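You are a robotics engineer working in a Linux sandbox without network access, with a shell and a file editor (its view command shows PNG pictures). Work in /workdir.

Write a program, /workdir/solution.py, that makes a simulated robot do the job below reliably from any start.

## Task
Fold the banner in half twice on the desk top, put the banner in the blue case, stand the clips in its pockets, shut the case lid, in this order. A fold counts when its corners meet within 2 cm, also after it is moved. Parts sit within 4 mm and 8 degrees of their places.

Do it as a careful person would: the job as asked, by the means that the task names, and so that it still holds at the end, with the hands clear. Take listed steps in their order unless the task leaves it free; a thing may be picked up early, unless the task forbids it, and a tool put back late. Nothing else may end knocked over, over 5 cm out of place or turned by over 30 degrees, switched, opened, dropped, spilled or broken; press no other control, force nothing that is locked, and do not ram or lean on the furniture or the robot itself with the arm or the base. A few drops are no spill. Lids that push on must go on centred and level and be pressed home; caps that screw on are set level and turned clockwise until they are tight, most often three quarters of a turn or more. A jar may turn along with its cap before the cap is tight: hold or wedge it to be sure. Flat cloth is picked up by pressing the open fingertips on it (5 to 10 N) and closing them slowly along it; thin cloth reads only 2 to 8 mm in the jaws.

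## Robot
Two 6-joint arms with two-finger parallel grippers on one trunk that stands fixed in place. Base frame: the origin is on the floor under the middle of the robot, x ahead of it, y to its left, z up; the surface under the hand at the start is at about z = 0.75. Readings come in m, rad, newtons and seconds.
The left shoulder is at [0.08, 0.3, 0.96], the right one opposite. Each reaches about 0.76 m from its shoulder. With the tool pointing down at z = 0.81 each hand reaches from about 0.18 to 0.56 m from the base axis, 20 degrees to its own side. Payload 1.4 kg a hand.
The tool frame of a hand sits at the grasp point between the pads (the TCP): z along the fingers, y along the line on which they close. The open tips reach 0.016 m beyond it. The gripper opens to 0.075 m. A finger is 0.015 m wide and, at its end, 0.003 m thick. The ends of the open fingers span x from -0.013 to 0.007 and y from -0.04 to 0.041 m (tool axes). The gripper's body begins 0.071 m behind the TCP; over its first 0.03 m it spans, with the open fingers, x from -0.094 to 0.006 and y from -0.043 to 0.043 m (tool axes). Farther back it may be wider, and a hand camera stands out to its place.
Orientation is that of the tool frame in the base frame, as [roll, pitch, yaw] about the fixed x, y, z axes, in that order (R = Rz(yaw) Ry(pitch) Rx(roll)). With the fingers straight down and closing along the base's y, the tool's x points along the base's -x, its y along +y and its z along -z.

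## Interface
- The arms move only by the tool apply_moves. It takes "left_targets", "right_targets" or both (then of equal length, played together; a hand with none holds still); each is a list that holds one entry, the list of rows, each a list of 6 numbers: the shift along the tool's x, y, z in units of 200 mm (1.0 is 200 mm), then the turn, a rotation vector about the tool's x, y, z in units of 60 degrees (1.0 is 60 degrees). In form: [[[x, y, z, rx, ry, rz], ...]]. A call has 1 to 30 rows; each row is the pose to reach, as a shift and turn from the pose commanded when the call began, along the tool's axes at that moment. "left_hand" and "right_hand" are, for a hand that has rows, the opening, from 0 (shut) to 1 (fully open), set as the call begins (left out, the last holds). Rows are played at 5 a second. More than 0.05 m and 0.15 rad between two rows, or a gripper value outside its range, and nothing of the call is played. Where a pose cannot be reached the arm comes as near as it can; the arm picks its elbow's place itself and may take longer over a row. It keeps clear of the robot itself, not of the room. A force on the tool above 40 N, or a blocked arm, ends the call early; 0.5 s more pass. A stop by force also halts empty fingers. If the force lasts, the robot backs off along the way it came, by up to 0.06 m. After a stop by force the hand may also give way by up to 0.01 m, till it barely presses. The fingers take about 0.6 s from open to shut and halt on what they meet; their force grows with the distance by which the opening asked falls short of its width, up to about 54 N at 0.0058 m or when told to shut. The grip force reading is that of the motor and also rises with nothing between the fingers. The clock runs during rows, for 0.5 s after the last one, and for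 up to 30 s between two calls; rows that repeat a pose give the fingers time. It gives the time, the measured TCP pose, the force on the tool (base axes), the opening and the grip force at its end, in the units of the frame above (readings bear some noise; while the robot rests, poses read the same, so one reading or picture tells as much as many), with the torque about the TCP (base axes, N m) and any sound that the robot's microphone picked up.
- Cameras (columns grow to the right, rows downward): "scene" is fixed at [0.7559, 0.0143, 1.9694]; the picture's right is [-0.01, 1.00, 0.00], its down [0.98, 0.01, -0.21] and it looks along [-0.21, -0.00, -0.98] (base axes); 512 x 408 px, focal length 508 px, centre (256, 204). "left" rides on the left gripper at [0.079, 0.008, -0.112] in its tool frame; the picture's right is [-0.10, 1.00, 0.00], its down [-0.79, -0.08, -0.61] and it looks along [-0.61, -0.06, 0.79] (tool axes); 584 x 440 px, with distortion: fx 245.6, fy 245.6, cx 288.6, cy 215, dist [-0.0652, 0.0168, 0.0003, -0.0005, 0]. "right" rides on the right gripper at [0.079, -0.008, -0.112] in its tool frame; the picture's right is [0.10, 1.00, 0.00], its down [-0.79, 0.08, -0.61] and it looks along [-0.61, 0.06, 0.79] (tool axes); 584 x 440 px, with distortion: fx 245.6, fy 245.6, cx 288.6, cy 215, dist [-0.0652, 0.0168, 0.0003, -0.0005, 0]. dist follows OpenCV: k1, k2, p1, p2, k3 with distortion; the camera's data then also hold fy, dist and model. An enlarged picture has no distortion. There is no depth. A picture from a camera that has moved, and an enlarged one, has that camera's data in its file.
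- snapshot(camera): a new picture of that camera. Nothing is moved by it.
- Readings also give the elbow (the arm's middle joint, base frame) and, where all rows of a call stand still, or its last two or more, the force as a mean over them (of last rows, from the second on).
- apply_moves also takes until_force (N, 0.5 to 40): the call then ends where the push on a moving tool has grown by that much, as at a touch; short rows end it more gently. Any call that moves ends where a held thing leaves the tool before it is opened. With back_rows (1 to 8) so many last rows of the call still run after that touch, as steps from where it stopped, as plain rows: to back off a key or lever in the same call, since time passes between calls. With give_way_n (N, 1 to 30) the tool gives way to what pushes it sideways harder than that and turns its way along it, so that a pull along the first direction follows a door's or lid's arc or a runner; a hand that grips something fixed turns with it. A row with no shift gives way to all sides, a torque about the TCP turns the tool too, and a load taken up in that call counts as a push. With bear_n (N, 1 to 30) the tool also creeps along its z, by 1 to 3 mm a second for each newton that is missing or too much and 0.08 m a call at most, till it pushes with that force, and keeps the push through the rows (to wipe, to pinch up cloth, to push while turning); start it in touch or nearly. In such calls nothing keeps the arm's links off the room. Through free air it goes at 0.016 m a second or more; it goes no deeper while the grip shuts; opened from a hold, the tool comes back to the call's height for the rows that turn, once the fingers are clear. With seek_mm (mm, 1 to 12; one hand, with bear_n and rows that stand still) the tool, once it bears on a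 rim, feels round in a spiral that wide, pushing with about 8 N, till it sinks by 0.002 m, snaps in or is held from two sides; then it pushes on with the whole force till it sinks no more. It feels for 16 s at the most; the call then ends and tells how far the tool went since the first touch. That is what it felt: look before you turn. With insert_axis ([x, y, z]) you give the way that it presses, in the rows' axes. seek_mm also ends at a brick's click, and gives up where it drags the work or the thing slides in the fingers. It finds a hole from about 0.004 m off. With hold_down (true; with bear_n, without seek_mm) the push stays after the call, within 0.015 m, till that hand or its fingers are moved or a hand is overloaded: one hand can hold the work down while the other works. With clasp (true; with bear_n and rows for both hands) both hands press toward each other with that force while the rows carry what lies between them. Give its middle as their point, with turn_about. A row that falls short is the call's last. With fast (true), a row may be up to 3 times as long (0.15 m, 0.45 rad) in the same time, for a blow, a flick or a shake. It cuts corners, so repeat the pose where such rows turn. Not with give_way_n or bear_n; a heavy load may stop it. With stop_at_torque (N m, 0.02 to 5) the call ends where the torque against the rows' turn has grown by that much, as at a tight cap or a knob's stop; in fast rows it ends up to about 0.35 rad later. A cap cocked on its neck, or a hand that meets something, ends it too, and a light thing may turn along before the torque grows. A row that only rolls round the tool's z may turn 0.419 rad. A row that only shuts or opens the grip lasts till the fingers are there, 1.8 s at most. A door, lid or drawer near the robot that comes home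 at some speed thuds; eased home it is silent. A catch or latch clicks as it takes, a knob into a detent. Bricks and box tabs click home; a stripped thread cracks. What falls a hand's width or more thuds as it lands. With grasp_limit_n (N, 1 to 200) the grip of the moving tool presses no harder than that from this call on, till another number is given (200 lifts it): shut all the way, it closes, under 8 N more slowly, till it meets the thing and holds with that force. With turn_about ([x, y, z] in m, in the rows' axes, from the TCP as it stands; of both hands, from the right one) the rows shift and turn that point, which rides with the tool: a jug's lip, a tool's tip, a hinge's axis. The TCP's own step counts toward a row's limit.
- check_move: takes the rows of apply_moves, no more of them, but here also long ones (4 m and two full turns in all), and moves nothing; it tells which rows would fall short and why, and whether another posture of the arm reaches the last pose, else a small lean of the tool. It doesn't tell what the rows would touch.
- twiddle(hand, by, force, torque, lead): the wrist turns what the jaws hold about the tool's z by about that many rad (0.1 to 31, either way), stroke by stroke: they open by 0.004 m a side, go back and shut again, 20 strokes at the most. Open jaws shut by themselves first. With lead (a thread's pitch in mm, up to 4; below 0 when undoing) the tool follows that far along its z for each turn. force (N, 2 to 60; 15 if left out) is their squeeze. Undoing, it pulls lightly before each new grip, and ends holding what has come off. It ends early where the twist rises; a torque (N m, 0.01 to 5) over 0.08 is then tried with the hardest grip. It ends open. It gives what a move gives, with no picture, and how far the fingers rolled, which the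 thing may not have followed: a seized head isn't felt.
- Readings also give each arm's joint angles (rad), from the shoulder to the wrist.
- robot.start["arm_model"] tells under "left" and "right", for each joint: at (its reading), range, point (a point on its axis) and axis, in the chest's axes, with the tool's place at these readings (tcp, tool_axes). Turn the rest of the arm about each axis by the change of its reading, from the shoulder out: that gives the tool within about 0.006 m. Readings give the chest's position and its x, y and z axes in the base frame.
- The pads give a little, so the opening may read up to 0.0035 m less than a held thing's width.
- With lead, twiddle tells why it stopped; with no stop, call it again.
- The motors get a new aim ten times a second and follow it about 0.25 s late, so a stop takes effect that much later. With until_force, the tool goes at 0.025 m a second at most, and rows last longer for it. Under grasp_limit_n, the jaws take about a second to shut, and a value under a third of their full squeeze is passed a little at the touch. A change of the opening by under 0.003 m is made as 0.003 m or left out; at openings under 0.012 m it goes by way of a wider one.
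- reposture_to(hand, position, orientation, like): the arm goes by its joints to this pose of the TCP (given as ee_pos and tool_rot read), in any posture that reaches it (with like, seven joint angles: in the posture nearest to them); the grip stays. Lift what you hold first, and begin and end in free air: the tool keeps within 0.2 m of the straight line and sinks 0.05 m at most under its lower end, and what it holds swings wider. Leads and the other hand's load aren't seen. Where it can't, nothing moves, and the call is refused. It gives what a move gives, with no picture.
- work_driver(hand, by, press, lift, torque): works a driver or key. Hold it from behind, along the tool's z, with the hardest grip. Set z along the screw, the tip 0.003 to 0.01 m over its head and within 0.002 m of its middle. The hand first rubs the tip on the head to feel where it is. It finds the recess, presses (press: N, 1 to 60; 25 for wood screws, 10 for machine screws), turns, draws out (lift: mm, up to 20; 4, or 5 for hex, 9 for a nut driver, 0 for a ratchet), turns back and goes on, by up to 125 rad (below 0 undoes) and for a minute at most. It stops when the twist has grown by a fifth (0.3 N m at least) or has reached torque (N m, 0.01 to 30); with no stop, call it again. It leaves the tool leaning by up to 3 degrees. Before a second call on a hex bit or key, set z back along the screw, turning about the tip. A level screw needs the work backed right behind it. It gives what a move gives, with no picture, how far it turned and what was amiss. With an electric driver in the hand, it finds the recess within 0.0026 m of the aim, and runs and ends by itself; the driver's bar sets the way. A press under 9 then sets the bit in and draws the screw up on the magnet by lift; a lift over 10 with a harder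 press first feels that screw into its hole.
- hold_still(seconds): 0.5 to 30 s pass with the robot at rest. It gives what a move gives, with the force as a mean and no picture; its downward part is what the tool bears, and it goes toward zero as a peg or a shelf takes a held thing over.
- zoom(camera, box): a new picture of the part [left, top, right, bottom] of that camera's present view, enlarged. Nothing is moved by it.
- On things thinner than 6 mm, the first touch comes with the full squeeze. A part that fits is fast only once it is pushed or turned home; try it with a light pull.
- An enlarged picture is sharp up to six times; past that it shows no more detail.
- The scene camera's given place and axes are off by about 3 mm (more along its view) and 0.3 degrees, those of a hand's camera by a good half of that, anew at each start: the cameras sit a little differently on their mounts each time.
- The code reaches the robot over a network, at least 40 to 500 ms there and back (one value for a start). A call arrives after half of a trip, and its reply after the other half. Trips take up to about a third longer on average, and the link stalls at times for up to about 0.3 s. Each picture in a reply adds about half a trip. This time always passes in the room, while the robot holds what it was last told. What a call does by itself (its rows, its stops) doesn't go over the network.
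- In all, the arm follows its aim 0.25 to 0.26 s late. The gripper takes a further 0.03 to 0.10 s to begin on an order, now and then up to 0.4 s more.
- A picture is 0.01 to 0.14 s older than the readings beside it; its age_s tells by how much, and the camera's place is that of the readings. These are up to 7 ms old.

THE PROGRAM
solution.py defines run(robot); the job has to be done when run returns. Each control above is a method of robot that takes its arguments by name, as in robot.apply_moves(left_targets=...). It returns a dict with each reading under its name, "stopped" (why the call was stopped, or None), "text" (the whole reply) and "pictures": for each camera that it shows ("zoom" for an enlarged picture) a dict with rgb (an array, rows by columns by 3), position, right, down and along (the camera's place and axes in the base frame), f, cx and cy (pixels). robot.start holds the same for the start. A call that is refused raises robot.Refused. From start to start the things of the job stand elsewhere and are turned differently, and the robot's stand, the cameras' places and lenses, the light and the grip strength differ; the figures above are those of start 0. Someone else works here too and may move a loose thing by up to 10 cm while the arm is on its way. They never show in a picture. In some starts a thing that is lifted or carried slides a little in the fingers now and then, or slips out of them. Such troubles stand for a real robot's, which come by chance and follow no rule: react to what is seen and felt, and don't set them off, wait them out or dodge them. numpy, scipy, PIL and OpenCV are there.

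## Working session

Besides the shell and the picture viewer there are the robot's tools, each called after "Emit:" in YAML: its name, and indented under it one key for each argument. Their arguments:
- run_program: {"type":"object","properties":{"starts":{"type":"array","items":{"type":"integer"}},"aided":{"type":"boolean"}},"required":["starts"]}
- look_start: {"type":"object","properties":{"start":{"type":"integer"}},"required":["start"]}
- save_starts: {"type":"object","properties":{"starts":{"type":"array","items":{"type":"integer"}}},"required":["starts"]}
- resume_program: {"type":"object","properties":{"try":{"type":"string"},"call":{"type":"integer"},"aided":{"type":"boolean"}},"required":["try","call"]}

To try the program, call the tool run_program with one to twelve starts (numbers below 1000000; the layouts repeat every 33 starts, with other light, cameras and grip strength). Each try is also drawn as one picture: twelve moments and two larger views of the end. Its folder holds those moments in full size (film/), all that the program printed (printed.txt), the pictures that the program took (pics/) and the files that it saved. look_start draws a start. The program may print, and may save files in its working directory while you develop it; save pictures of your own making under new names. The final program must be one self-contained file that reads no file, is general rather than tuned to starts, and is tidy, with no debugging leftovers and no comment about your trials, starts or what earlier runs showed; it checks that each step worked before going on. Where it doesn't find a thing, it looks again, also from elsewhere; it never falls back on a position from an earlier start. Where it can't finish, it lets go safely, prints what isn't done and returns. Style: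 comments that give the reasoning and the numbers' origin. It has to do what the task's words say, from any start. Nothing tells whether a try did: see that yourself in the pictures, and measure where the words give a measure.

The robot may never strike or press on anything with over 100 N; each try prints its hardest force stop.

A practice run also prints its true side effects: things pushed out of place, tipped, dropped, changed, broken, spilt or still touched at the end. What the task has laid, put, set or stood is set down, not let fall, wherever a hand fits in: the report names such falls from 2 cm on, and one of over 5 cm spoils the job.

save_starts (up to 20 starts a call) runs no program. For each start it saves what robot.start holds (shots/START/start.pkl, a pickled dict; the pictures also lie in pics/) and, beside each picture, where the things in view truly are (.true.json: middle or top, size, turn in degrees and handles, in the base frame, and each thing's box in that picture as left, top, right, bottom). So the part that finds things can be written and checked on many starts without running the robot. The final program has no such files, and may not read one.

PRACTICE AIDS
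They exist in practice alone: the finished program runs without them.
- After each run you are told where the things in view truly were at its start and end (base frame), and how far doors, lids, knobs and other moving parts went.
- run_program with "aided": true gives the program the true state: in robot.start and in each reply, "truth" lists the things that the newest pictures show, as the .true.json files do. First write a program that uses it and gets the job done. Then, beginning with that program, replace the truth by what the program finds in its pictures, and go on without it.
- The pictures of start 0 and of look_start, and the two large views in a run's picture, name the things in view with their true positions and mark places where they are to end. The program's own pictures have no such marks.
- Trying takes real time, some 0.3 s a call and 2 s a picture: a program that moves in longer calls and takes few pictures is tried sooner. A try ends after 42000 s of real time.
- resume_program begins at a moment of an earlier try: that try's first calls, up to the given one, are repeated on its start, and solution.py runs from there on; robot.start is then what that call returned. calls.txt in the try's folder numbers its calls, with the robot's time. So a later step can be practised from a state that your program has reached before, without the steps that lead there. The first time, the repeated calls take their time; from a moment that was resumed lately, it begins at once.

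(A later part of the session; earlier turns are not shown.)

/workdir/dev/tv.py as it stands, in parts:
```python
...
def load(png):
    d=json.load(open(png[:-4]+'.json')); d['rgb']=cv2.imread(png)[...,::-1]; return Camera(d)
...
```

```bash
cd /workdir && cat src/70_clips.py src/80_lid.py; cat dev/last.sh dev/views.sh dev/b.sh dev/r.sh; ls runs runs/016*start0 | head -80
```

```text
# ---------------------------------------------------------------------------------------------
# The clips
# ---------------------------------------------------------------------------------------------

CLIP_GRIP_HEIGHT = 0.016  # of the fingertips over the clip's foot: they stay above the pockets' frame
CLIP_HOVER = 0.045  # from here the hand camera sees all of the clip past the fingers


class Hold:
    """A way for a hand to hold a clip, and its cost: infinite where it cannot be done."""

    def __init__(self, hand, clip, room, exact=False):
        """room tells how free a pose is. An exact hold is upright and across the clip, as the pockets need it."""
        self.hand, self.clip, self.cost = hand, clip, np.inf
        out = outward(hand, clip.place)
        quarters, offs, tilts = ((0, 2), [0], [0]) if exact else (range(4), (0, -0.25, 0.25, -0.5, 0.5), np.arange(0, 0.91, 0.1))
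        for quarter, off, tilt in product(quarters, offs, tilts):
            yaw = out + wrap(clip.yaw + quarter * np.pi / 2 + off - out)
            cost = 1.2 * (quarter % 2) + 4 * abs(off) + 2 * tilt + 0.3 * abs(yaw - out)
            if cost < self.cost and abs(yaw - out) < 1.85:
                width = 2 * (CLIP_HALF[0] * abs(np.sin(yaw - clip.yaw)) + CLIP_HALF[1] * abs(np.cos(yaw - clip.yaw)))
                trial = copy(self)
                trial.yaw, trial.tilt, trial.opening, trial.twist = yaw, tilt, width + 0.018, quarter * np.pi / 2
                pose = trial.pose(clip.place, yaw)
                if joint_room(hand, *pose) > 0.05:
                    trial.cost = cost + 200 * max(0.0, 0.008 - room(pose, trial.opening))
                    if trial.cost < self.cost:
                        vars(self).update(vars(trial))

    def pose(self, place, yaw, rise=0.0):
        """The hand's pose when the held clip stands at a place. Tilted fingers reach a little past its middle."""
        axes = tool(yaw, self.tilt)
        height = CLIP_GRIP_HEIGHT - 0.004 * (self.tilt > 0)
        tips = at(place + (0.003 * (self.tilt == 0) * -1 + 0.006 * self.tilt) * heading(yaw), height + rise)
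        return tips - TIP * axes[:, 2], axes


class ClipHands(Crew):
    """Picks clips up, moves them about the desk and stands them in the pockets."""

    def __init__(self, arms, eyes):
        super().__init__(arms, eyes)
        self.obstacles = np.zeros((0, 2))  # outline points of what else lies on the desk

    def room(self, hand):
        def measure(pose, opening):
            point, axes = pose
            fingers = np.array([point + axes @ [x, side * (opening / 2 + 0.006), 0] for side in (-1, 1) for x in (-0.008, 0.003)])
            gaps = np.linalg.norm(fingers[:, None, :2] - self.obstacles, axis=-1) - 0.007
            return min(gaps.min(initial=1), self.case.clearance(hand, pose))
        return measure

    def sight(self, hand, place):
        """The clip nearest to a place as the hand's camera shows it, or None."""
        camera = self.eyes.from_hand(hand)
        patches = [patch for patch in orange_patches(camera) if norm(patch[0] - place) < 0.15]
        if not patches:
            return None
        clip, found = fit_clip(camera, *min(patches, key=lambda patch: norm(patch[0] - place)), foot_doubt=0.005)
        log('sight', hand[0], ((clip.place - place) * 1000).round(), round(np.degrees(clip.yaw)), 'foot', round(clip.foot * 1000, 1), round(found, 2))
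        return clip if found > 0.6 else None

    def pick(self, hand, clip, exact=False):
        """Returns the hold, or None if the clip wasn't got."""
        arms = self.arms
        for _ in range(3):
            hold = Hold(hand, clip, self.room(hand), exact)
            if hold.cost == np.inf:
                return None
            hover = hold.pose(clip.place, hold.yaw, CLIP_HOVER)
            self.travel({hand: within_reach(hand, hover)}, {hand: hold.opening}, wait=1)
            seen = self.sight(hand, clip.place)
            if seen is None:
                return None
            turned, moved, clip = wrap(seen.yaw - clip.yaw, np.pi), norm(seen.place - clip.place), seen
            if moved < 0.02 and abs(turned) < 0.25:
                break
        else:
            return None
        hold.yaw += turned
        hold.clip = clip
        arms.go(hand, hold.pose(clip.place, hold.yaw, clip.foot + 0.025), speed=0.1, wait=1)
        shift = (arms.aim[hand][0] - arms.pose(hand)[0])[:2]
        arms.go(hand, hold.pose(clip.place + shift, hold.yaw, clip.foot), speed=0.06)
        log('pick', hand[0], clip.place.round(3), 'yaw', round(np.degrees(hold.yaw)), 'tilt', round(hold.tilt, 1), 'twist', round(hold.twist, 1), 'off', ((arms.pose(hand)[0] - hold.pose(clip.place, hold.yaw, clip.foot)[0]) * 1000).round(1))
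        arms.grip({hand: 0.0}, grasp_limit_n=30)
        hold.high = arms.pose(hand)[0][2] - hold.pose(clip.place, hold.yaw, clip.foot)[0][2]
        log('gap', arms.gap(hand))
        if 0.019 < arms.gap(hand) < 0.05:
            return hold
        arms.grip({hand: hold.opening})
        return None

    def put(self, hold, place, yaw):
        """Stand the held clip on the desk, with the hand at the given yaw. Returns whether it came along."""
        arms, hand = self.arms, hold.hand
        self.travel({hand: within_reach(hand, hold.pose(place, yaw, 0.02))}, height=0.09)
        if arms.gap(hand) < 0.015:
            return False
        arms.go(hand, hold.pose(place, yaw, hold.high - 0.003), speed=0.05)
        log('put', hand[0], place.round(3), 'off', ((arms.pose(hand)[0] - hold.pose(place, yaw, hold.high)[0]) * 1000).round(1), arms.state[hand + '_force'])
        arms.grip({hand: hold.opening})
        arms.go(hand, within_reach(hand, hold.pose(place, yaw, 0.04)), speed=0.12)
        return True

    def clear_lane(self, outline):
        """Move the clips that stand where the banner has to be spread to the bare desk farther left."""
        side = self.eyes.first_case.place[1]
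        moved = False
        for _ in range(6):
            self.park()
            clips = self.eyes.clips()
            inside = [clip for clip in clips if clip.place[0] < self.edge + 0.38 and clip.place[1] < side + 0.72]
            if not inside:
                break
            clip = max(inside, key=lambda clip: clip.place[1])
            others = [other for other in clips if other is not clip]
            self.obstacles = np.vstack([outline] + [other.corners()[:, :2] for other in others])
            hold = self.pick("left", clip)
            if hold:
                spots = [np.array([self.edge + x, side + y]) for y in (0.79, 0.87) for x in np.arange(0.06, 0.34, 0.02)]
                free = [spot for spot in spots if all(norm(spot - other.place) > 0.075 for other in others)]
                spot = min(free, key=lambda spot: norm(spot - [self.edge + 0.1, side + 0.6]))
                self.put(hold, spot, outward("left", spot))
                moved = True
        return moved

    def hand_over(self, hold):
        """Stand the clip that the left hand holds where the right can take it upright."""
        best, least = None, np.inf
        spots = product(np.arange(0.05, 0.3, 0.02), np.arange(0.21, 0.6, 0.02))
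        for place in (np.array([self.edge + x, self.case.place[1] + y]) for x, y in spots):
            cost = max(norm(place - ARM_ROOT["right"]) - 0.42, 0) * 20 + norm(place - ARM_ROOT["left"])
            if cost < least and np.linalg.norm(self.obstacles - place, axis=1).min(initial=1) > 0.07:
                # Its length is to point toward the right arm, as far as the left hand's yaw allows.
                out = outward("left", place)
                yaw = out + np.clip(wrap(outward("right", place) + hold.twist - out, np.pi), -1.3 + hold.tilt, 1.3 - hold.tilt)
                if joint_room("left", *hold.pose(place, yaw)) > 0.12:
                    best, least = (place, yaw), cost
        return Clip(*best[0], best[1] - hold.twist) if self.put(hold, *best) else None

    def aim_at_pocket(self, pocket, yaw, seat):
        """Look with the right hand. Returns the clip's seat in it and the pose that stands the clip in the pocket.

        The seat is the shift of the clip's foot from the TCP and its turn, in the tool's axes. Case and clip are
        measured in the same picture, so the errors of arm and camera drop out.
        """
        arms, eyes = self.arms, self.eyes
        camera, (point, axes) = eyes.from_hand("right"), arms.pose("right")
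        colour, gripper = orangeness(camera.rgb), camera.hidden
        camera.hidden = gripper | (cv2.dilate((colour > 0.5).astype(np.uint8), disc(4)) > 0)
        change, _, found = eyes.register(camera, point, [0.006] * 3 + [0.02] * 3, (14, 8, 4, 3))
        # The hand truly is elsewhere by that change, so to the hand the case seems off the other way.
        back = turn(-change[3:])
        shift = point - back @ (point + change[:3])
        screen = self.case.solid().placed(shift, back).as_screen()
        seat, _, held = fit_edges(lambda v: (CLIP.placed(point + axes @ v[:3], axes @ turn(v[3:]) @ POINTING_DOWN) + screen, camera),
                                  seat, [0.003, 0.001, 0.003, 0.01, 0.03, 0.01], colour, (10, 5, 3), gripper)
        foot = shift + back @ self.case.point([POCKET_X, pocket, CASE_FLOOR])
        goal = back @ tool(yaw) @ turn(-seat[3:])
        log('aim seat', (seat[:3] * 1000).round(1), np.degrees(seat[3:]).round(1), round(held, 2), 'case', (change[:3] * 1000).round(1), np.degrees(change[3:]).round(1), round(found, 2),
            'off', ((point + axes @ seat[:3] - foot) * 1000).round(1), np.degrees(turn_between(goal, axes)).round(1))
        return seat, (foot - goal @ seat[:3], goal)

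    def insert(self, pocket):
        arms = self.arms
        place = self.case.point([POCKET_X, pocket, 0])
        out = outward("right", place)
        yaw = out + wrap(self.case.yaw + np.pi / 2 - out, np.pi)
        seat = np.array([-0.003, 0, TIP + CLIP_GRIP_HEIGHT, 0, 0, 0])
        self.travel({"right": (at(place, seat[2] + 0.055), tool(yaw))}, height=0.11, wait=1)
        for rise in (0.025, 0.014):
            seat, goal = self.aim_at_pocket(pocket, yaw, seat)
            arms.go("right", raised(goal, rise), speed=0.06, wait=1)
            arms.settle(["right"])
        seat, goal = self.aim_at_pocket(pocket, yaw, seat)
        arms.go("right", raised(goal, 0.011), speed=0.03)
        arms.settle(["right"])
        arms.go("right", raised(goal, -0.005), speed=0.03, wait=1)
        seat, goal = self.aim_at_pocket(pocket, yaw, seat)
        high = arms.pose("right")[0][2] - goal[0][2]
        log('high', round(high * 1000, 1), arms.state['right_force'])
        if high > 0.004:
            stopped = arms.play({"right": [arms.aim["right"]] * 3}, bear_n=8, seek_mm=5)
            log('seek', arms.state['text'][-400:].replace('\n', ' '))
            arms.take_reading_as_aim("right")
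            seat, goal = self.aim_at_pocket(pocket, yaw, seat)
        arms.grip({"right": 0.031})
        arms.go("right", raised(arms.aim["right"], 0.06), speed=0.1)
# ---------------------------------------------------------------------------------------------
# The lid
# ---------------------------------------------------------------------------------------------

TAB_GRIP = 0.27  # from the hinge to the middle of the tab


class LidHand(Crew):
    """Takes the tab by its sides, so that it can pivot between the pads, and eases the lid down."""

    def on_tab(self, angle, back=0.0):
        """The right hand's pose with the ends of its pads on the tab, drawn back along the fingers by so much."""
        tab = Case(*self.case.place, self.case.yaw, angle).on_lid(TAB_GRIP)
        for tilt in np.arange(0.7 * min(angle, 1.0), 1.5, 0.02):
            axes = tool(self.case.yaw, tilt)
            pose = tab - (0.007 + back) * axes[:, 2], axes
            if joint_room("right", tab - 0.007 * axes[:, 2], axes) > 0.12:
                break
        return pose

    def lower(self):
        arms = self.arms
        self.travel({"right": self.on_tab(self.case.lid, 0.07)}, {"right": FULL_GAP}, wait=1)
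        self.eyes.from_hand("right")
        arms.go("right", self.on_tab(self.case.lid), speed=0.08, wait=1)
        arms.settle(["right"], 0.002, 2)
        self.eyes.from_hand("right")
        arms.grip({"right": 0.0}, grasp_limit_n=12)
        show(arms, 'tab', ['right'])
        for part in np.array_split(np.linspace(self.case.lid, 0.06, 19)[1:], 3):
            arms.go("right", *[self.on_tab(angle) for angle in part], speed=0.13)
            show(arms, 'arc', ['right'])
            self.eyes.from_hand("right"); log([(t['name'], t.get('now'), t.get('centre')) for t in self.eyes.robot.last.get('truth', []) if 'case' in t['name']])
        arms.grip({"right": FULL_GAP})
        arms.go("right", raised(arms.aim["right"], 0.05), speed=0.12)

    def press(self):
        arms = self.arms
        spot, axes = self.case.point([-CASE_HALF + 0.015, 0, HINGE[2] + 0.002 + TIP]), tool(self.case.yaw)
        arms.go("right", (spot + UP * 0.035, axes), gap=0.0, speed=0.1, wait=2, grasp_limit_n=200)
        for depth in np.arange(-0.01, 0.08, 0.01):
            stopped = arms.go("right", (spot - UP * depth, axes), speed=0.03)
            log('lid press', round(depth, 3), ((arms.pose("right")[0] - spot) * 1000).round(1), arms.state['right_force'], arms.state['text'][-150:].replace('\n', ' ') if 'ound' in arms.state['text'] else '', [k for k in arms.state if 'sound' in k])
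            if stopped or 'click' in arms.state['text']:
                break
        arms.go("right", (spot + UP * 0.05, axes), speed=0.1)
#!/bin/bash
# prints log.txt of the last batch of runs (optional grep pattern)
B=$(ls runs | tail -1 | cut -d_ -f1)
for R in runs/${B}_*; do echo "== $R"; cat $R/log.txt 2>/dev/null | grep -E "${1:-.}" | cut -c1-${2:-200}; done
#!/bin/bash
# one row per start of the last batch (or batch $2): view*.jpg, scaled to width $1
cd /workdir; python3 - "$@" <<'P'
import glob,sys,cv2,numpy as np,os
w=int(sys.argv[1]) if len(sys.argv)>1 else 300
B=sys.argv[2] if len(sys.argv)>2 else sorted(os.listdir('runs'))[-1].split('_')[0]
pat=sys.argv[3] if len(sys.argv)>3 else 'view*.jpg'
rows=[]
for R in sorted(glob.glob(f'runs/{B}*')):
    ims=[cv2.imread(f) for f in sorted(glob.glob(R+'/'+pat))]
    if not ims: continue
    h=int(w*ims[0].shape[0]/ims[0].shape[1]); ims=[cv2.resize(i,(w,h),interpolation=cv2.INTER_AREA) for i in ims]
    n=max(1,2400//w)
    for k in range(0,len(ims),n):
        r=np.hstack(ims[k:k+n]); cv2.putText(r,R[5:],(3,14),0,0.5,(0,255,255),1); rows.append(r)
W=max(r.shape[1] for r in rows)
cv2.imwrite('v/a.png',np.vstack([np.pad(r,((0,2),(0,W-r.shape[1]),(0,0))) for r in rows]))
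P
#!/bin/bash
cd /workdir; cat src/*.py dev/dbg.py dev/$1.py > solution.py; python3 -m py_compile solution.py && echo built
#!/bin/bash
# r.sh eN ckfile... : build with embedded checkpoints
cd /workdir; E=$1; shift; cat src/*.py dev/dbg.py dev/$E.py > solution.py
python3 - "$@" <<'P'
import sys,base64,pickle
with open('solution.py','a') as f:
    for p in sys.argv[1:]:
        b=open(p,'rb').read(); c=pickle.loads(b); print(p,'call',c['n'],'t',c['t'])
        f.write(f"CK[{p!r}]={base64.b64encode(b)!r}\n")
P
python3 -m py_compile solution.py && echo built
runs:
002_start1
004_start0
005_start0
006_start1
006_start12
006_start2
006_start3
006_start5
006_start8
007_start0
007_start19
007_start3
007_start7
008_start3
008_start9
009_start13
009_start15
009_start17
009_start2
009_start23
009_start7
010_start13
010_start17
010_start25
010_start30
010_start8
011_start13
011_start17
011_start8
012_start15
012_start17
012_start2
012_start7
013_start0
013_start13
013_start14
013_start15
013_start16
013_start17
013_start2
013_start22
013_start24
013_start27
013_start4
013_start7
014_start15
015_start2
016_start0
016_start13
016_start15
016_start17
016_start2
016_start22
016_start25
016_start27
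016_start30
016_start4
016_start7
016_start8

runs/016_start0:
calls.txt
ck_cal.pkl
ck_edge.pkl
ck_fold1.pkl
ck_fold2.pkl
ck_laid.pkl
ck_lane.pkl
film
film.png
log.txt
pics
printed.txt
solution.py
view01.jpg
view02.jpg
view03.jpg
view04.jpg
view05.jpg
```

View /workdir/start0/pics/000_scene.png

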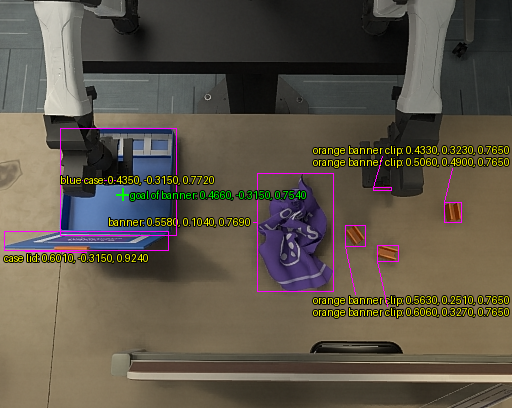

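```bash
cd /workdir && for n in 0 2 4; do echo == $n; sed -n '/checkpoint edge/,$p' runs/016_start$n/log.txt | cut -c1-210; done; ls runs/016_start0/pics | grep -v json | tail -22 | tr '\n' ' '; python3 - <<'P'
import json,glob
f=sorted(glob.glob('shots/0/pics/*scene*.true.json'))[0]
d=json.load(open(f)); 
for t in (d if isinstance(d,list) else d.get('things',d)):
    if 'banner'==t['name'] or 'case' in t['name']: print(t)
P
```

```text
== 0
[184.9|1052] checkpoint edge 101
[195.7|1133] pinch l [358,261] yaw 35 [-3,0,-3] [2,-7,-3] 0.0018
[195.7|1133] pinch r [369,-96] yaw -44 [1,-1,1] [7,7,1] 0.002
[202.2|1186] taut 363 385
[202.2|1190]    hang corners-left [[2,2,1],[3,-2,-27],[8,-38,-24],[0,-35,-2]]
[206.8|1226]    shaken corners-left [[2,2,1],[1,-2,-27],[8,-38,-24],[0,-35,-2]]
[212.7|1278]   ban laid [[582,297,109],[343,262,1],[401,-137,1],[557,-67,83]] 0.69 114 [265,403,190,366]
[212.7|1278] checkpoint laid 116
[220.2|1353] tips l [380,238,12]
[220.2|1359] tips r [426,-103,5]
[220.2|1359]   ban down [[404,255,25],[344,260,1],[394,-142,1],[420,-106,1]] 0.48 31 [65,405,44,362]
[228.0|1402]   ban fold1 [[331,268,8],[340,259,1],[406,-136,1],[405,-120,3]] 0.5 18 [15,400,16,395]
[228.0|1402] checkpoint fold1 130
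[228.0|1402] FOLD1 [-9,9,7] [-1,16,2]
[228.0|1404]   ban  [[331,268,8],[340,259,1],[406,-136,1],[405,-120,3]] 0.5 18 [15,400,16,395]
[228.0|1404] fold2 (np.float64(-0.4), 'left', -1.3938664664851768, np.float64(0.0), np.float64(0.4))
[241.3|1484] pinch l [392,260] yaw -80 [1,3,-2] [4,4,-2] 0.002
[241.3|1487]   ban lifted [[367,270,23],[343,265,1],[406,-136,1],[405,-119,3]] 0.48 51 [33,406,17,391]
[249.6|1544]   ban down [[440,-97,25],[349,17,4],[406,-137,1],[408,-125,4]] 0.26 50 [147,164,13,47]
[257.0|1574]   ban fold2 [[424,-113,22],[349,17,4],[406,-137,1],[408,-125,4]] 0.27 51 [151,164,13,27]
[257.0|1574] checkpoint fold2 147
[257.0|1574] FOLD2 [[27,-24,14],[-48,106,-4],[9,-48,-7],[11,-36,-4]]
== 2
[125.4|814] checkpoint edge 68
[137.5|900] pinch l [338,328] yaw 37 [-2,-1,1] [4,-10,1] 0.0019
[137.5|900] pinch r [338,-35] yaw -45 [0,0,0] [13,12,0] 0.0022
[144.1|961] taut 352 385
[144.1|967]    hang corners-left [[-1,1,0],[2,2,-22],[4,-37,-23],[-1,-34,0]]
[148.8|1010]    shaken corners-left [[-1,1,0],[1,3,-22],[4,-37,-24],[-1,-34,0]]
[153.8|1071]   ban laid [[500,325,98],[366,316,1],[358,-67,1],[504,-18,103]] 0.63 112 [166,383,185,343]
[153.8|1071] checkpoint laid 83
[161.5|1154] tips l [394,292,8]
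[161.5|1160] tips r [388,-46,6]
[161.5|1160]   ban down [[383,299,16],[378,307,1],[341,-75,1],[380,-44,15]] 0.5 30 [18,384,52,343]
[169.4|1197]   ban fold1 [[355,324,6],[379,306,1],[339,-74,1],[364,-63,6]] 0.52 21 [30,382,28,387]
[169.4|1197] checkpoint fold1 97
[169.4|1197] FOLD1 [-24,18,5] [25,11,5]
[169.4|1200]   ban  [[355,324,6],[379,306,1],[339,-74,1],[364,-63,6]] 0.52 21 [30,382,28,387]
[169.4|1200] fold2 (np.float64(-0.1), 'left', -1.6111915503931071, np.float64(0.0), np.float64(0.1))
[183.1|1295] pinch l [421,300] yaw -92 [-2,0,4] [2,6,3] 0.0019
[183.1|1299]   ban lifted [[382,336,4],[395,312,1],[339,-63,1],[363,-51,5]] 0.48 48 [27,379,27,387]
[191.7|1378]   ban down [[365,-21,16],[323,100,2],[339,-62,1],[363,-51,5]] 0.25 34 [129,163,27,32]
[199.1|1420]   ban fold2 [[350,-19,16],[319,83,1],[341,-64,1],[364,-52,5]] 0.25 36 [108,149,26,37]
[199.1|1420] checkpoint fold2 114
[199.1|1420] FOLD2 [[6,-6,10],[-25,96,-5],[-3,-51,-5],[20,-39,-1]]
== 4
[251.4|1620] checkpoint edge 158
[261.1|1695] pinch l [430,147] yaw 44 [1,1,-5] [0,2,-5] 0.0019
[261.1|1695] pinch r [417,-216] yaw -52 [-2,1,-2] [-4,-1,-2] 0.0016
[266.9|1772] taut 385 410
[266.9|1774]    hang corners-left [[5,0,-26],[1,-1,-3],[1,-39,-2],[4,-39,-25]]
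[270.9|1820]    shaken corners-left [[6,0,-26],[1,-1,-3],[0,-39,-2],[4,-39,-25]]
[275.7|1870]   ban laid [[460,162,1],[621,132,94],[625,-240,97],[439,-236,2]] 0.68 117 [188,372,209,399]
[275.7|1870] checkpoint laid 174
[280.8|1923] tips l [485,146,1]
[280.8|1925] tips r [472,-221,8]
[280.8|1925]   ban down [[461,163,1],[486,148,2],[479,-230,8],[435,-237,3]] 0.51 23 [29,378,45,401]
[286.3|1956]   ban fold1 [[461,163,1],[476,149,2],[470,-238,9],[437,-237,3]] 0.51 22 [21,387,34,401]
[286.3|1956] checkpoint fold1 188
[286.3|1956] FOLD1 [-15,14,-1] [-33,1,-6]
[286.3|1957]   ban  [[461,163,1],[476,149,2],[470,-238,9],[437,-237,3]] 0.51 22 [21,387,34,401]
[286.3|1957] fold2 None
119_left.png 124_zoom.png 136_scene.png 138_scene.png 139_left.png 141_zoom.png 142_left.png 143_right.png 145_left.png 146_right.png 149_left.png 150_right.png 153_left.png 154_right.png 156_zoom.png 157_zoom.png 162_left.png 165_left.png 168_left.png 170_left.png 173_left.png 175_zoom.png {'name': 'banner', 'centre': [0.558, 0.104, 0.769], 'corners': [[0.41, 0.13, 0.774], [0.481, 0.052, 0.767], [0.683, 0.076, 0.752], [0.678, 0.186, 0.753]], 'top_z': 0.812, 'own_corners': [[0.41, 0.13, 0.774], [0.492, 0.093, 0.751], [0.665, 0.091, 0.751], [0.648, 0.201, 0.751]], 'lies_open': 0.28, 'box': [257, 173, 333, 291]}
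{'name': 'banner case', 'top': [0.466, -0.315, 0.754], 'size': [0.248, 0.187], 'yaw': -90.0}
{'name': 'case lid', 'centre': [0.601, -0.315, 0.924], 'handles': [[0.636, -0.315, 1.056]], 'moves': 'turns', 'axis': [0.0, 1.0, 0.0], 'pivot': [0.566, -0.315, 0.796], 'now': 105.0, 'shut_open': [0.0, 105.0], 'box': [4, 231, 168, 250]}
{'name': 'blue case', 'centre': [0.435, -0.315, 0.772], 'size': [0.256, 0.256, 0.044], 'yaw': -90.0, 'tilt': 0, 'foot_top_z': [0.75, 0.794], 'box': [60, 128, 176, 235]}
```

```bash
cd /workdir && ls runs/016_start{0,2,4}/view*.jpg | tr '\n' ' '; cat dev/sheet.py
```

```text
runs/016_start0/view01.jpg runs/016_start0/view02.jpg runs/016_start0/view03.jpg runs/016_start0/view04.jpg runs/016_start0/view05.jpg runs/016_start0/view06.jpg runs/016_start0/view07.jpg runs/016_start2/view01.jpg runs/016_start2/view02.jpg runs/016_start2/view03.jpg runs/016_start2/view04.jpg runs/016_start2/view05.jpg runs/016_start2/view06.jpg runs/016_start2/view07.jpg runs/016_start4/view01.jpg runs/016_start4/view02.jpg runs/016_start4/view03.jpg runs/016_start4/view04.jpg runs/016_start4/view05.jpg runs/016_start4/view06.jpg runs/016_start4/view07.jpg runs/016_start4/view08.jpg runs/016_start4/view09.jpg runs/016_start4/view10.jpg import cv2,numpy as np,sys
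def sheet(ims,cols,out):
    h=max(i.shape[0] for i in ims);w=max(i.shape[1] for i in ims)
    rows=(len(ims)+cols-1)//cols
    S=np.zeros((rows*h,cols*w,3),np.uint8)
    for k,i in enumerate(ims):
        S[k//cols*h:k//cols*h+i.shape[0],k%cols*w:k%cols*w+i.shape[1]]=i
    cv2.imwrite(out,S)
if __name__=='__main__':
    ims=[]
    for f in sys.argv[3:]:
        i=cv2.imread(f); cv2.putText(i,f[-28:],(3,12),0,0.4,(0,255,255),1); ims.append(i)
    sheet(ims,int(sys.argv[2]),sys.argv[1])
```

```bash
cd /workdir && python3 dev/sheet.py v/a.png 3 runs/016_start0/pics/{124,156,175}_zoom.png $(ls runs/016_start2/pics/*_zoom.png | tail -4 | sed -n '1p;2p;4p') $(ls runs/016_start4/pics/*_zoom.png | tail -4 | sed -n '1,3p'); python3 -c "
import cv2;print(cv2.imread('v/a.png').shape)"
```

```text
(1224, 1536, 3)
```

View /workdir/v/a.png

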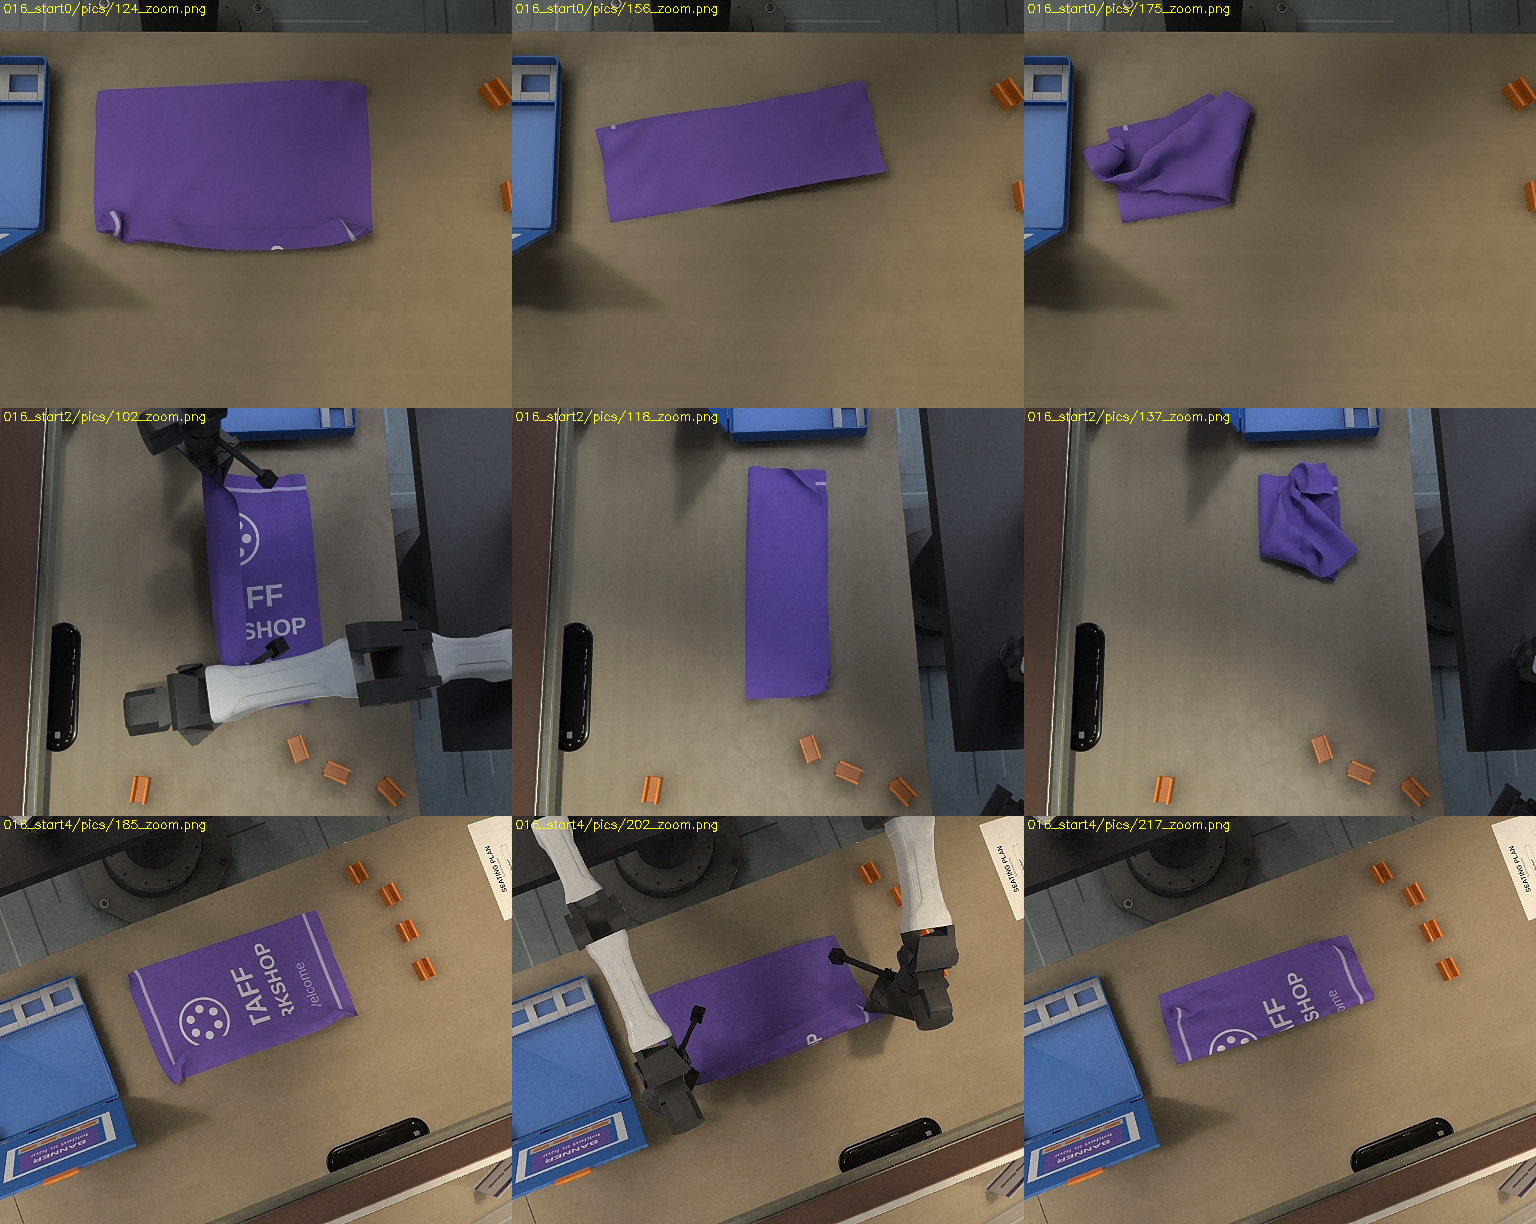

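```bash
cd /workdir && grep -h "pinch" runs/016_*/log.txt | sed 's/^\[[0-9.|]*\] //' | awk '{print $2,$3,$5,$6,$7,$8}' | sort -k1,1 -k6,6n | awk '{printf "%s | ", $0; if (NR%2==0) print ""}' | head -70
```

```text
l [339,287] 27 [-2,-1,1] [-4,3,1] 0.0 | l [353,305] 35 [-2,-2,-2] [-6,3,-2] 0.0 | 
l [375,282] 48 [-2,-1,-2] [-4,2,-2] 0.0 | l [380,293] 44 [-1,0,-2] [-4,3,-3] 0.0 | 
l [393,50] 52 [1,2,-4] [1,2,-4] 0.0 | l [417,79] 33 [0,2,-4] [0,3,-4] 0.0 | 
l [424,366] 54 [-1,1,-1] [-4,4,-1] 0.0 | l [438,403] 39 [0,2,0] [-2,5,-1] 0.0 | 
l [481,343] 63 [-1,1,-4] [-3,3,-4] 0.0 | l [484,215] 13 [-1,0,-3] [-1,6,-4] 0.0 | 
l [551,521] -35 [9,9,13] [9,9,-3] 0.0 | l [564,285] 25 [0,0,-5] [4,-2,-5] 0.0 | 
l [570,404] -41 [1,1,2] [2,1,2] 0.0 | l [286,191] -17 [-4,1,1] [-2,2,1] 0.0016 | 
l [397,32] -16 [1,3,-5] [2,6,-5] 0.0016 | l [356,208] -26 [-2,1,-2] [2,9,-3] 0.0017 | 
l [367,377] -70 [3,2,0] [18,10,0] 0.0017 | l [414,353] 37 [-3,1,-4] [1,-1,-4] 0.0017 | 
l [498,68] -79 [0,-1,-2] [2,-1,-2] 0.0017 | l [358,261] 35 [-3,0,-3] [2,-7,-3] 0.0018 | 
l [410,184] -42 [0,1,-4] [4,4,-5] 0.0018 | l [442,-17] -5 [3,4,-3] [3,5,-4] 0.0018 | 
l [453,128] -87 [1,2,0] [12,2,0] 0.0018 | l [338,328] 37 [-2,-1,1] [4,-10,1] 0.0019 | 
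l [351,265] 78 [-2,-3,1] [14,-6,1] 0.0019 | l [364,297] 64 [-2,2,-4] [-5,1,-4] 0.0019 | 
l [390,53] 47 [0,1,-4] [-1,2,-4] 0.0019 | l [421,300] -92 [-2,0,4] [2,6,3] 0.0019 | 
l [430,147] 44 [1,1,-5] [0,2,-5] 0.0019 | l [522,275] 50 [1,1,-4] [1,4,-4] 0.0019 | 
l [528,366] -10 [0,1,-4] [0,7,-4] 0.0019 | l [556,16] -69 [10,-4,-3] [16,-5,-3] 0.0019 | 
l [644,214] 1 [5,4,-4] [8,4,-4] 0.0019 | l [332,423] -17 [-2,0,-3] [1,3,-4] 0.002 | 
l [378,392] -30 [-1,-1,-1] [-1,2,-1] 0.002 | l [382,31] -22 [0,1,-5] [1,2,-5] 0.002 | 
l [392,258] -15 [-1,0,1] [3,13,1] 0.002 | l [392,260] -80 [1,3,-2] [4,4,-2] 0.002 | 
l [393,204] -103 [2,1,-2] [19,-4,-2] 0.002 | l [431,-40] -109 [-2,2,-4] [-2,3,-4] 0.002 | 
l [433,235] 69 [-1,1,-5] [0,1,-5] 0.002 | l [465,157] -27 [0,1,-3] [3,5,-4] 0.002 | 
l [528,165] -25 [0,-2,4] [7,8,3] 0.002 | l [319,510] 128 [-2,-1,-5] [0,1,-5] 0.0021 | 
l [456,299] 48 [0,2,-5] [-1,4,-5] 0.0021 | l [488,531] 107 [-1,3,-5] [-2,3,-6] 0.0021 | 
l [626,389] 69 [-2,-1,-2] [5,6,-3] 0.0021 | l [385,237] -95 [3,1,-3] [15,1,-3] 0.0022 | 
l [422,355] -33 [-2,1,-6] [1,4,-7] 0.0022 | l [498,326] -36 [-1,3,-4] [-2,3,-4] 0.0022 | 
l [413,489] 63 [0,0,-3] [1,2,-4] 0.0023 | l [419,259] -94 [2,0,-3] [15,1,-3] 0.0023 | 
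l [523,459] 104 [-1,1,-5] [-2,1,-5] 0.0023 | l [447,463] 45 [0,-1,4] [-4,5,3] 0.0024 | 
l [418,312] 76 [-1,1,-3] [8,-1,-2] 0.0026 | l [470,360] 67 [0,-1,-1] [-1,0,-2] 0.0026 | 
l [487,-108] 2 [6,-4,4] [13,-5,4] 0.0027 | l [485,249] -83 [3,2,-3] [6,5,-3] 0.003 | 
l [577,411] -37 [-1,-1,1] [2,0,1] 0.0035 | l [483,350] -30 [1,1,1] [2,2,1] 0.0082 | 
l [351,235] 8 [-2,2,-4] [-1,5,-4] 0.012 | r [410,26] -9 [3,-2,1] [4,-3,1] 0.0 | 
r [441,-25] -5 [0,-1,1] [1,-3,1] 0.0 | r [410,-13] 1 [1,0,1] [2,2,1] 0.0003 | 
r [377,30] 23 [2,6,1] [6,6,1] 0.0015 | r [338,178] 25 [6,8,7] [12,10,7] 0.0016 | 
r [417,-216] -52 [-2,1,-2] [-4,-1,-2] 0.0016 | r [375,77] 5 [9,11,-1] [7,8,-1] 0.0017 | 
r [603,-59] 38 [0,-1,3] [1,4,3] 0.0017 | r [422,20] -14 [3,-1,0] [7,6,0] 0.0018 | 
r [431,2] -6 [2,1,2] [2,-1,2] 0.0018 | r [548,-99] 72 [-3,-1,0] [2,1,0] 0.0018 | 
r [319,82] -31 [0,2,-1] [3,7,-1] 0.0019 | r [383,123] 37 [1,0,5] [3,8,6] 0.0019 | 
r [404,76] -2 [1,2,3] [3,13,3] 0.0019 | r [419,-30] -30 [0,-2,0] [2,-1,0] 0.0019 | 
r [512,-7] -25 [2,2,0] [6,5,0] 0.0019 | r [514,-41] 5 [2,1,2] [6,12,2] 0.0019 | 
r [516,21] -9 [7,5,5] [16,6,5] 0.0019 | r [330,49] 75 [1,0,3] [10,-2,3] 0.002 | 
r [349,-53] 128 [3,1,0] [10,2,1] 0.002 | r [363,-272] -53 [-2,1,-1] [-1,1,-1] 0.002 | 
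r [369,-96] -44 [1,-1,1] [7,7,1] 0.002 | r [372,-67] -25 [-1,-2,0] [1,0,0] 0.002 | 
r [375,-62] -25 [0,0,0] [0,0,0] 0.002 | r [490,50] 105 [5,2,5] [6,4,4] 0.002 | 
r [567,-100] -25 [7,3,3] [15,10,3] 0.002 | r [597,3] 3 [11,3,6] [17,5,6] 0.002 | 
r [338,-35] -45 [0,0,0] [13,12,0] 0.0022 | r [362,193] 101 [4,8,8] [11,15,8] 0.0022 | 
r [375,-2] 128 [3,0,-2] [9,3,-2] 0.0022 | r [448,-77] 97 [2,-2,-1] [7,-1,-1] 0.0022 | 
r [449,47] 147 [3,4,2] [11,12,2] 0.0022 | r [452,68] 106 [1,2,2] [9,10,3] 0.0022 | 
r [532,10] -11 [5,3,4] [15,9,5] 0.0022 | r [608,-243] 23 [3,-1,0] [7,2,0] 0.0022 | 
r [420,107] 1 [4,5,5] [10,13,5] 0.0023 | r [482,159] 30 [10,8,8] [14,14,9] 0.0023 | 
r [348,251] 40 [8,11,8] [13,16,8] 0.0024 | r [362,-37] 12 [-1,1,1] [0,1,1] 0.0024 | 
r [400,113] 92 [1,2,1] [9,10,1] 0.0024 | r [579,-36] 30 [10,6,6] [15,16,6] 0.0024 | 
r [593,-316] -70 [4,1,2] [4,-5,3] 0.0028 | r [334,81] -32 [0,3,-1] [4,12,-1] 0.0029 | 
r [494,54] 47 [10,2,3] [17,2,3] 0.0132 | 
```

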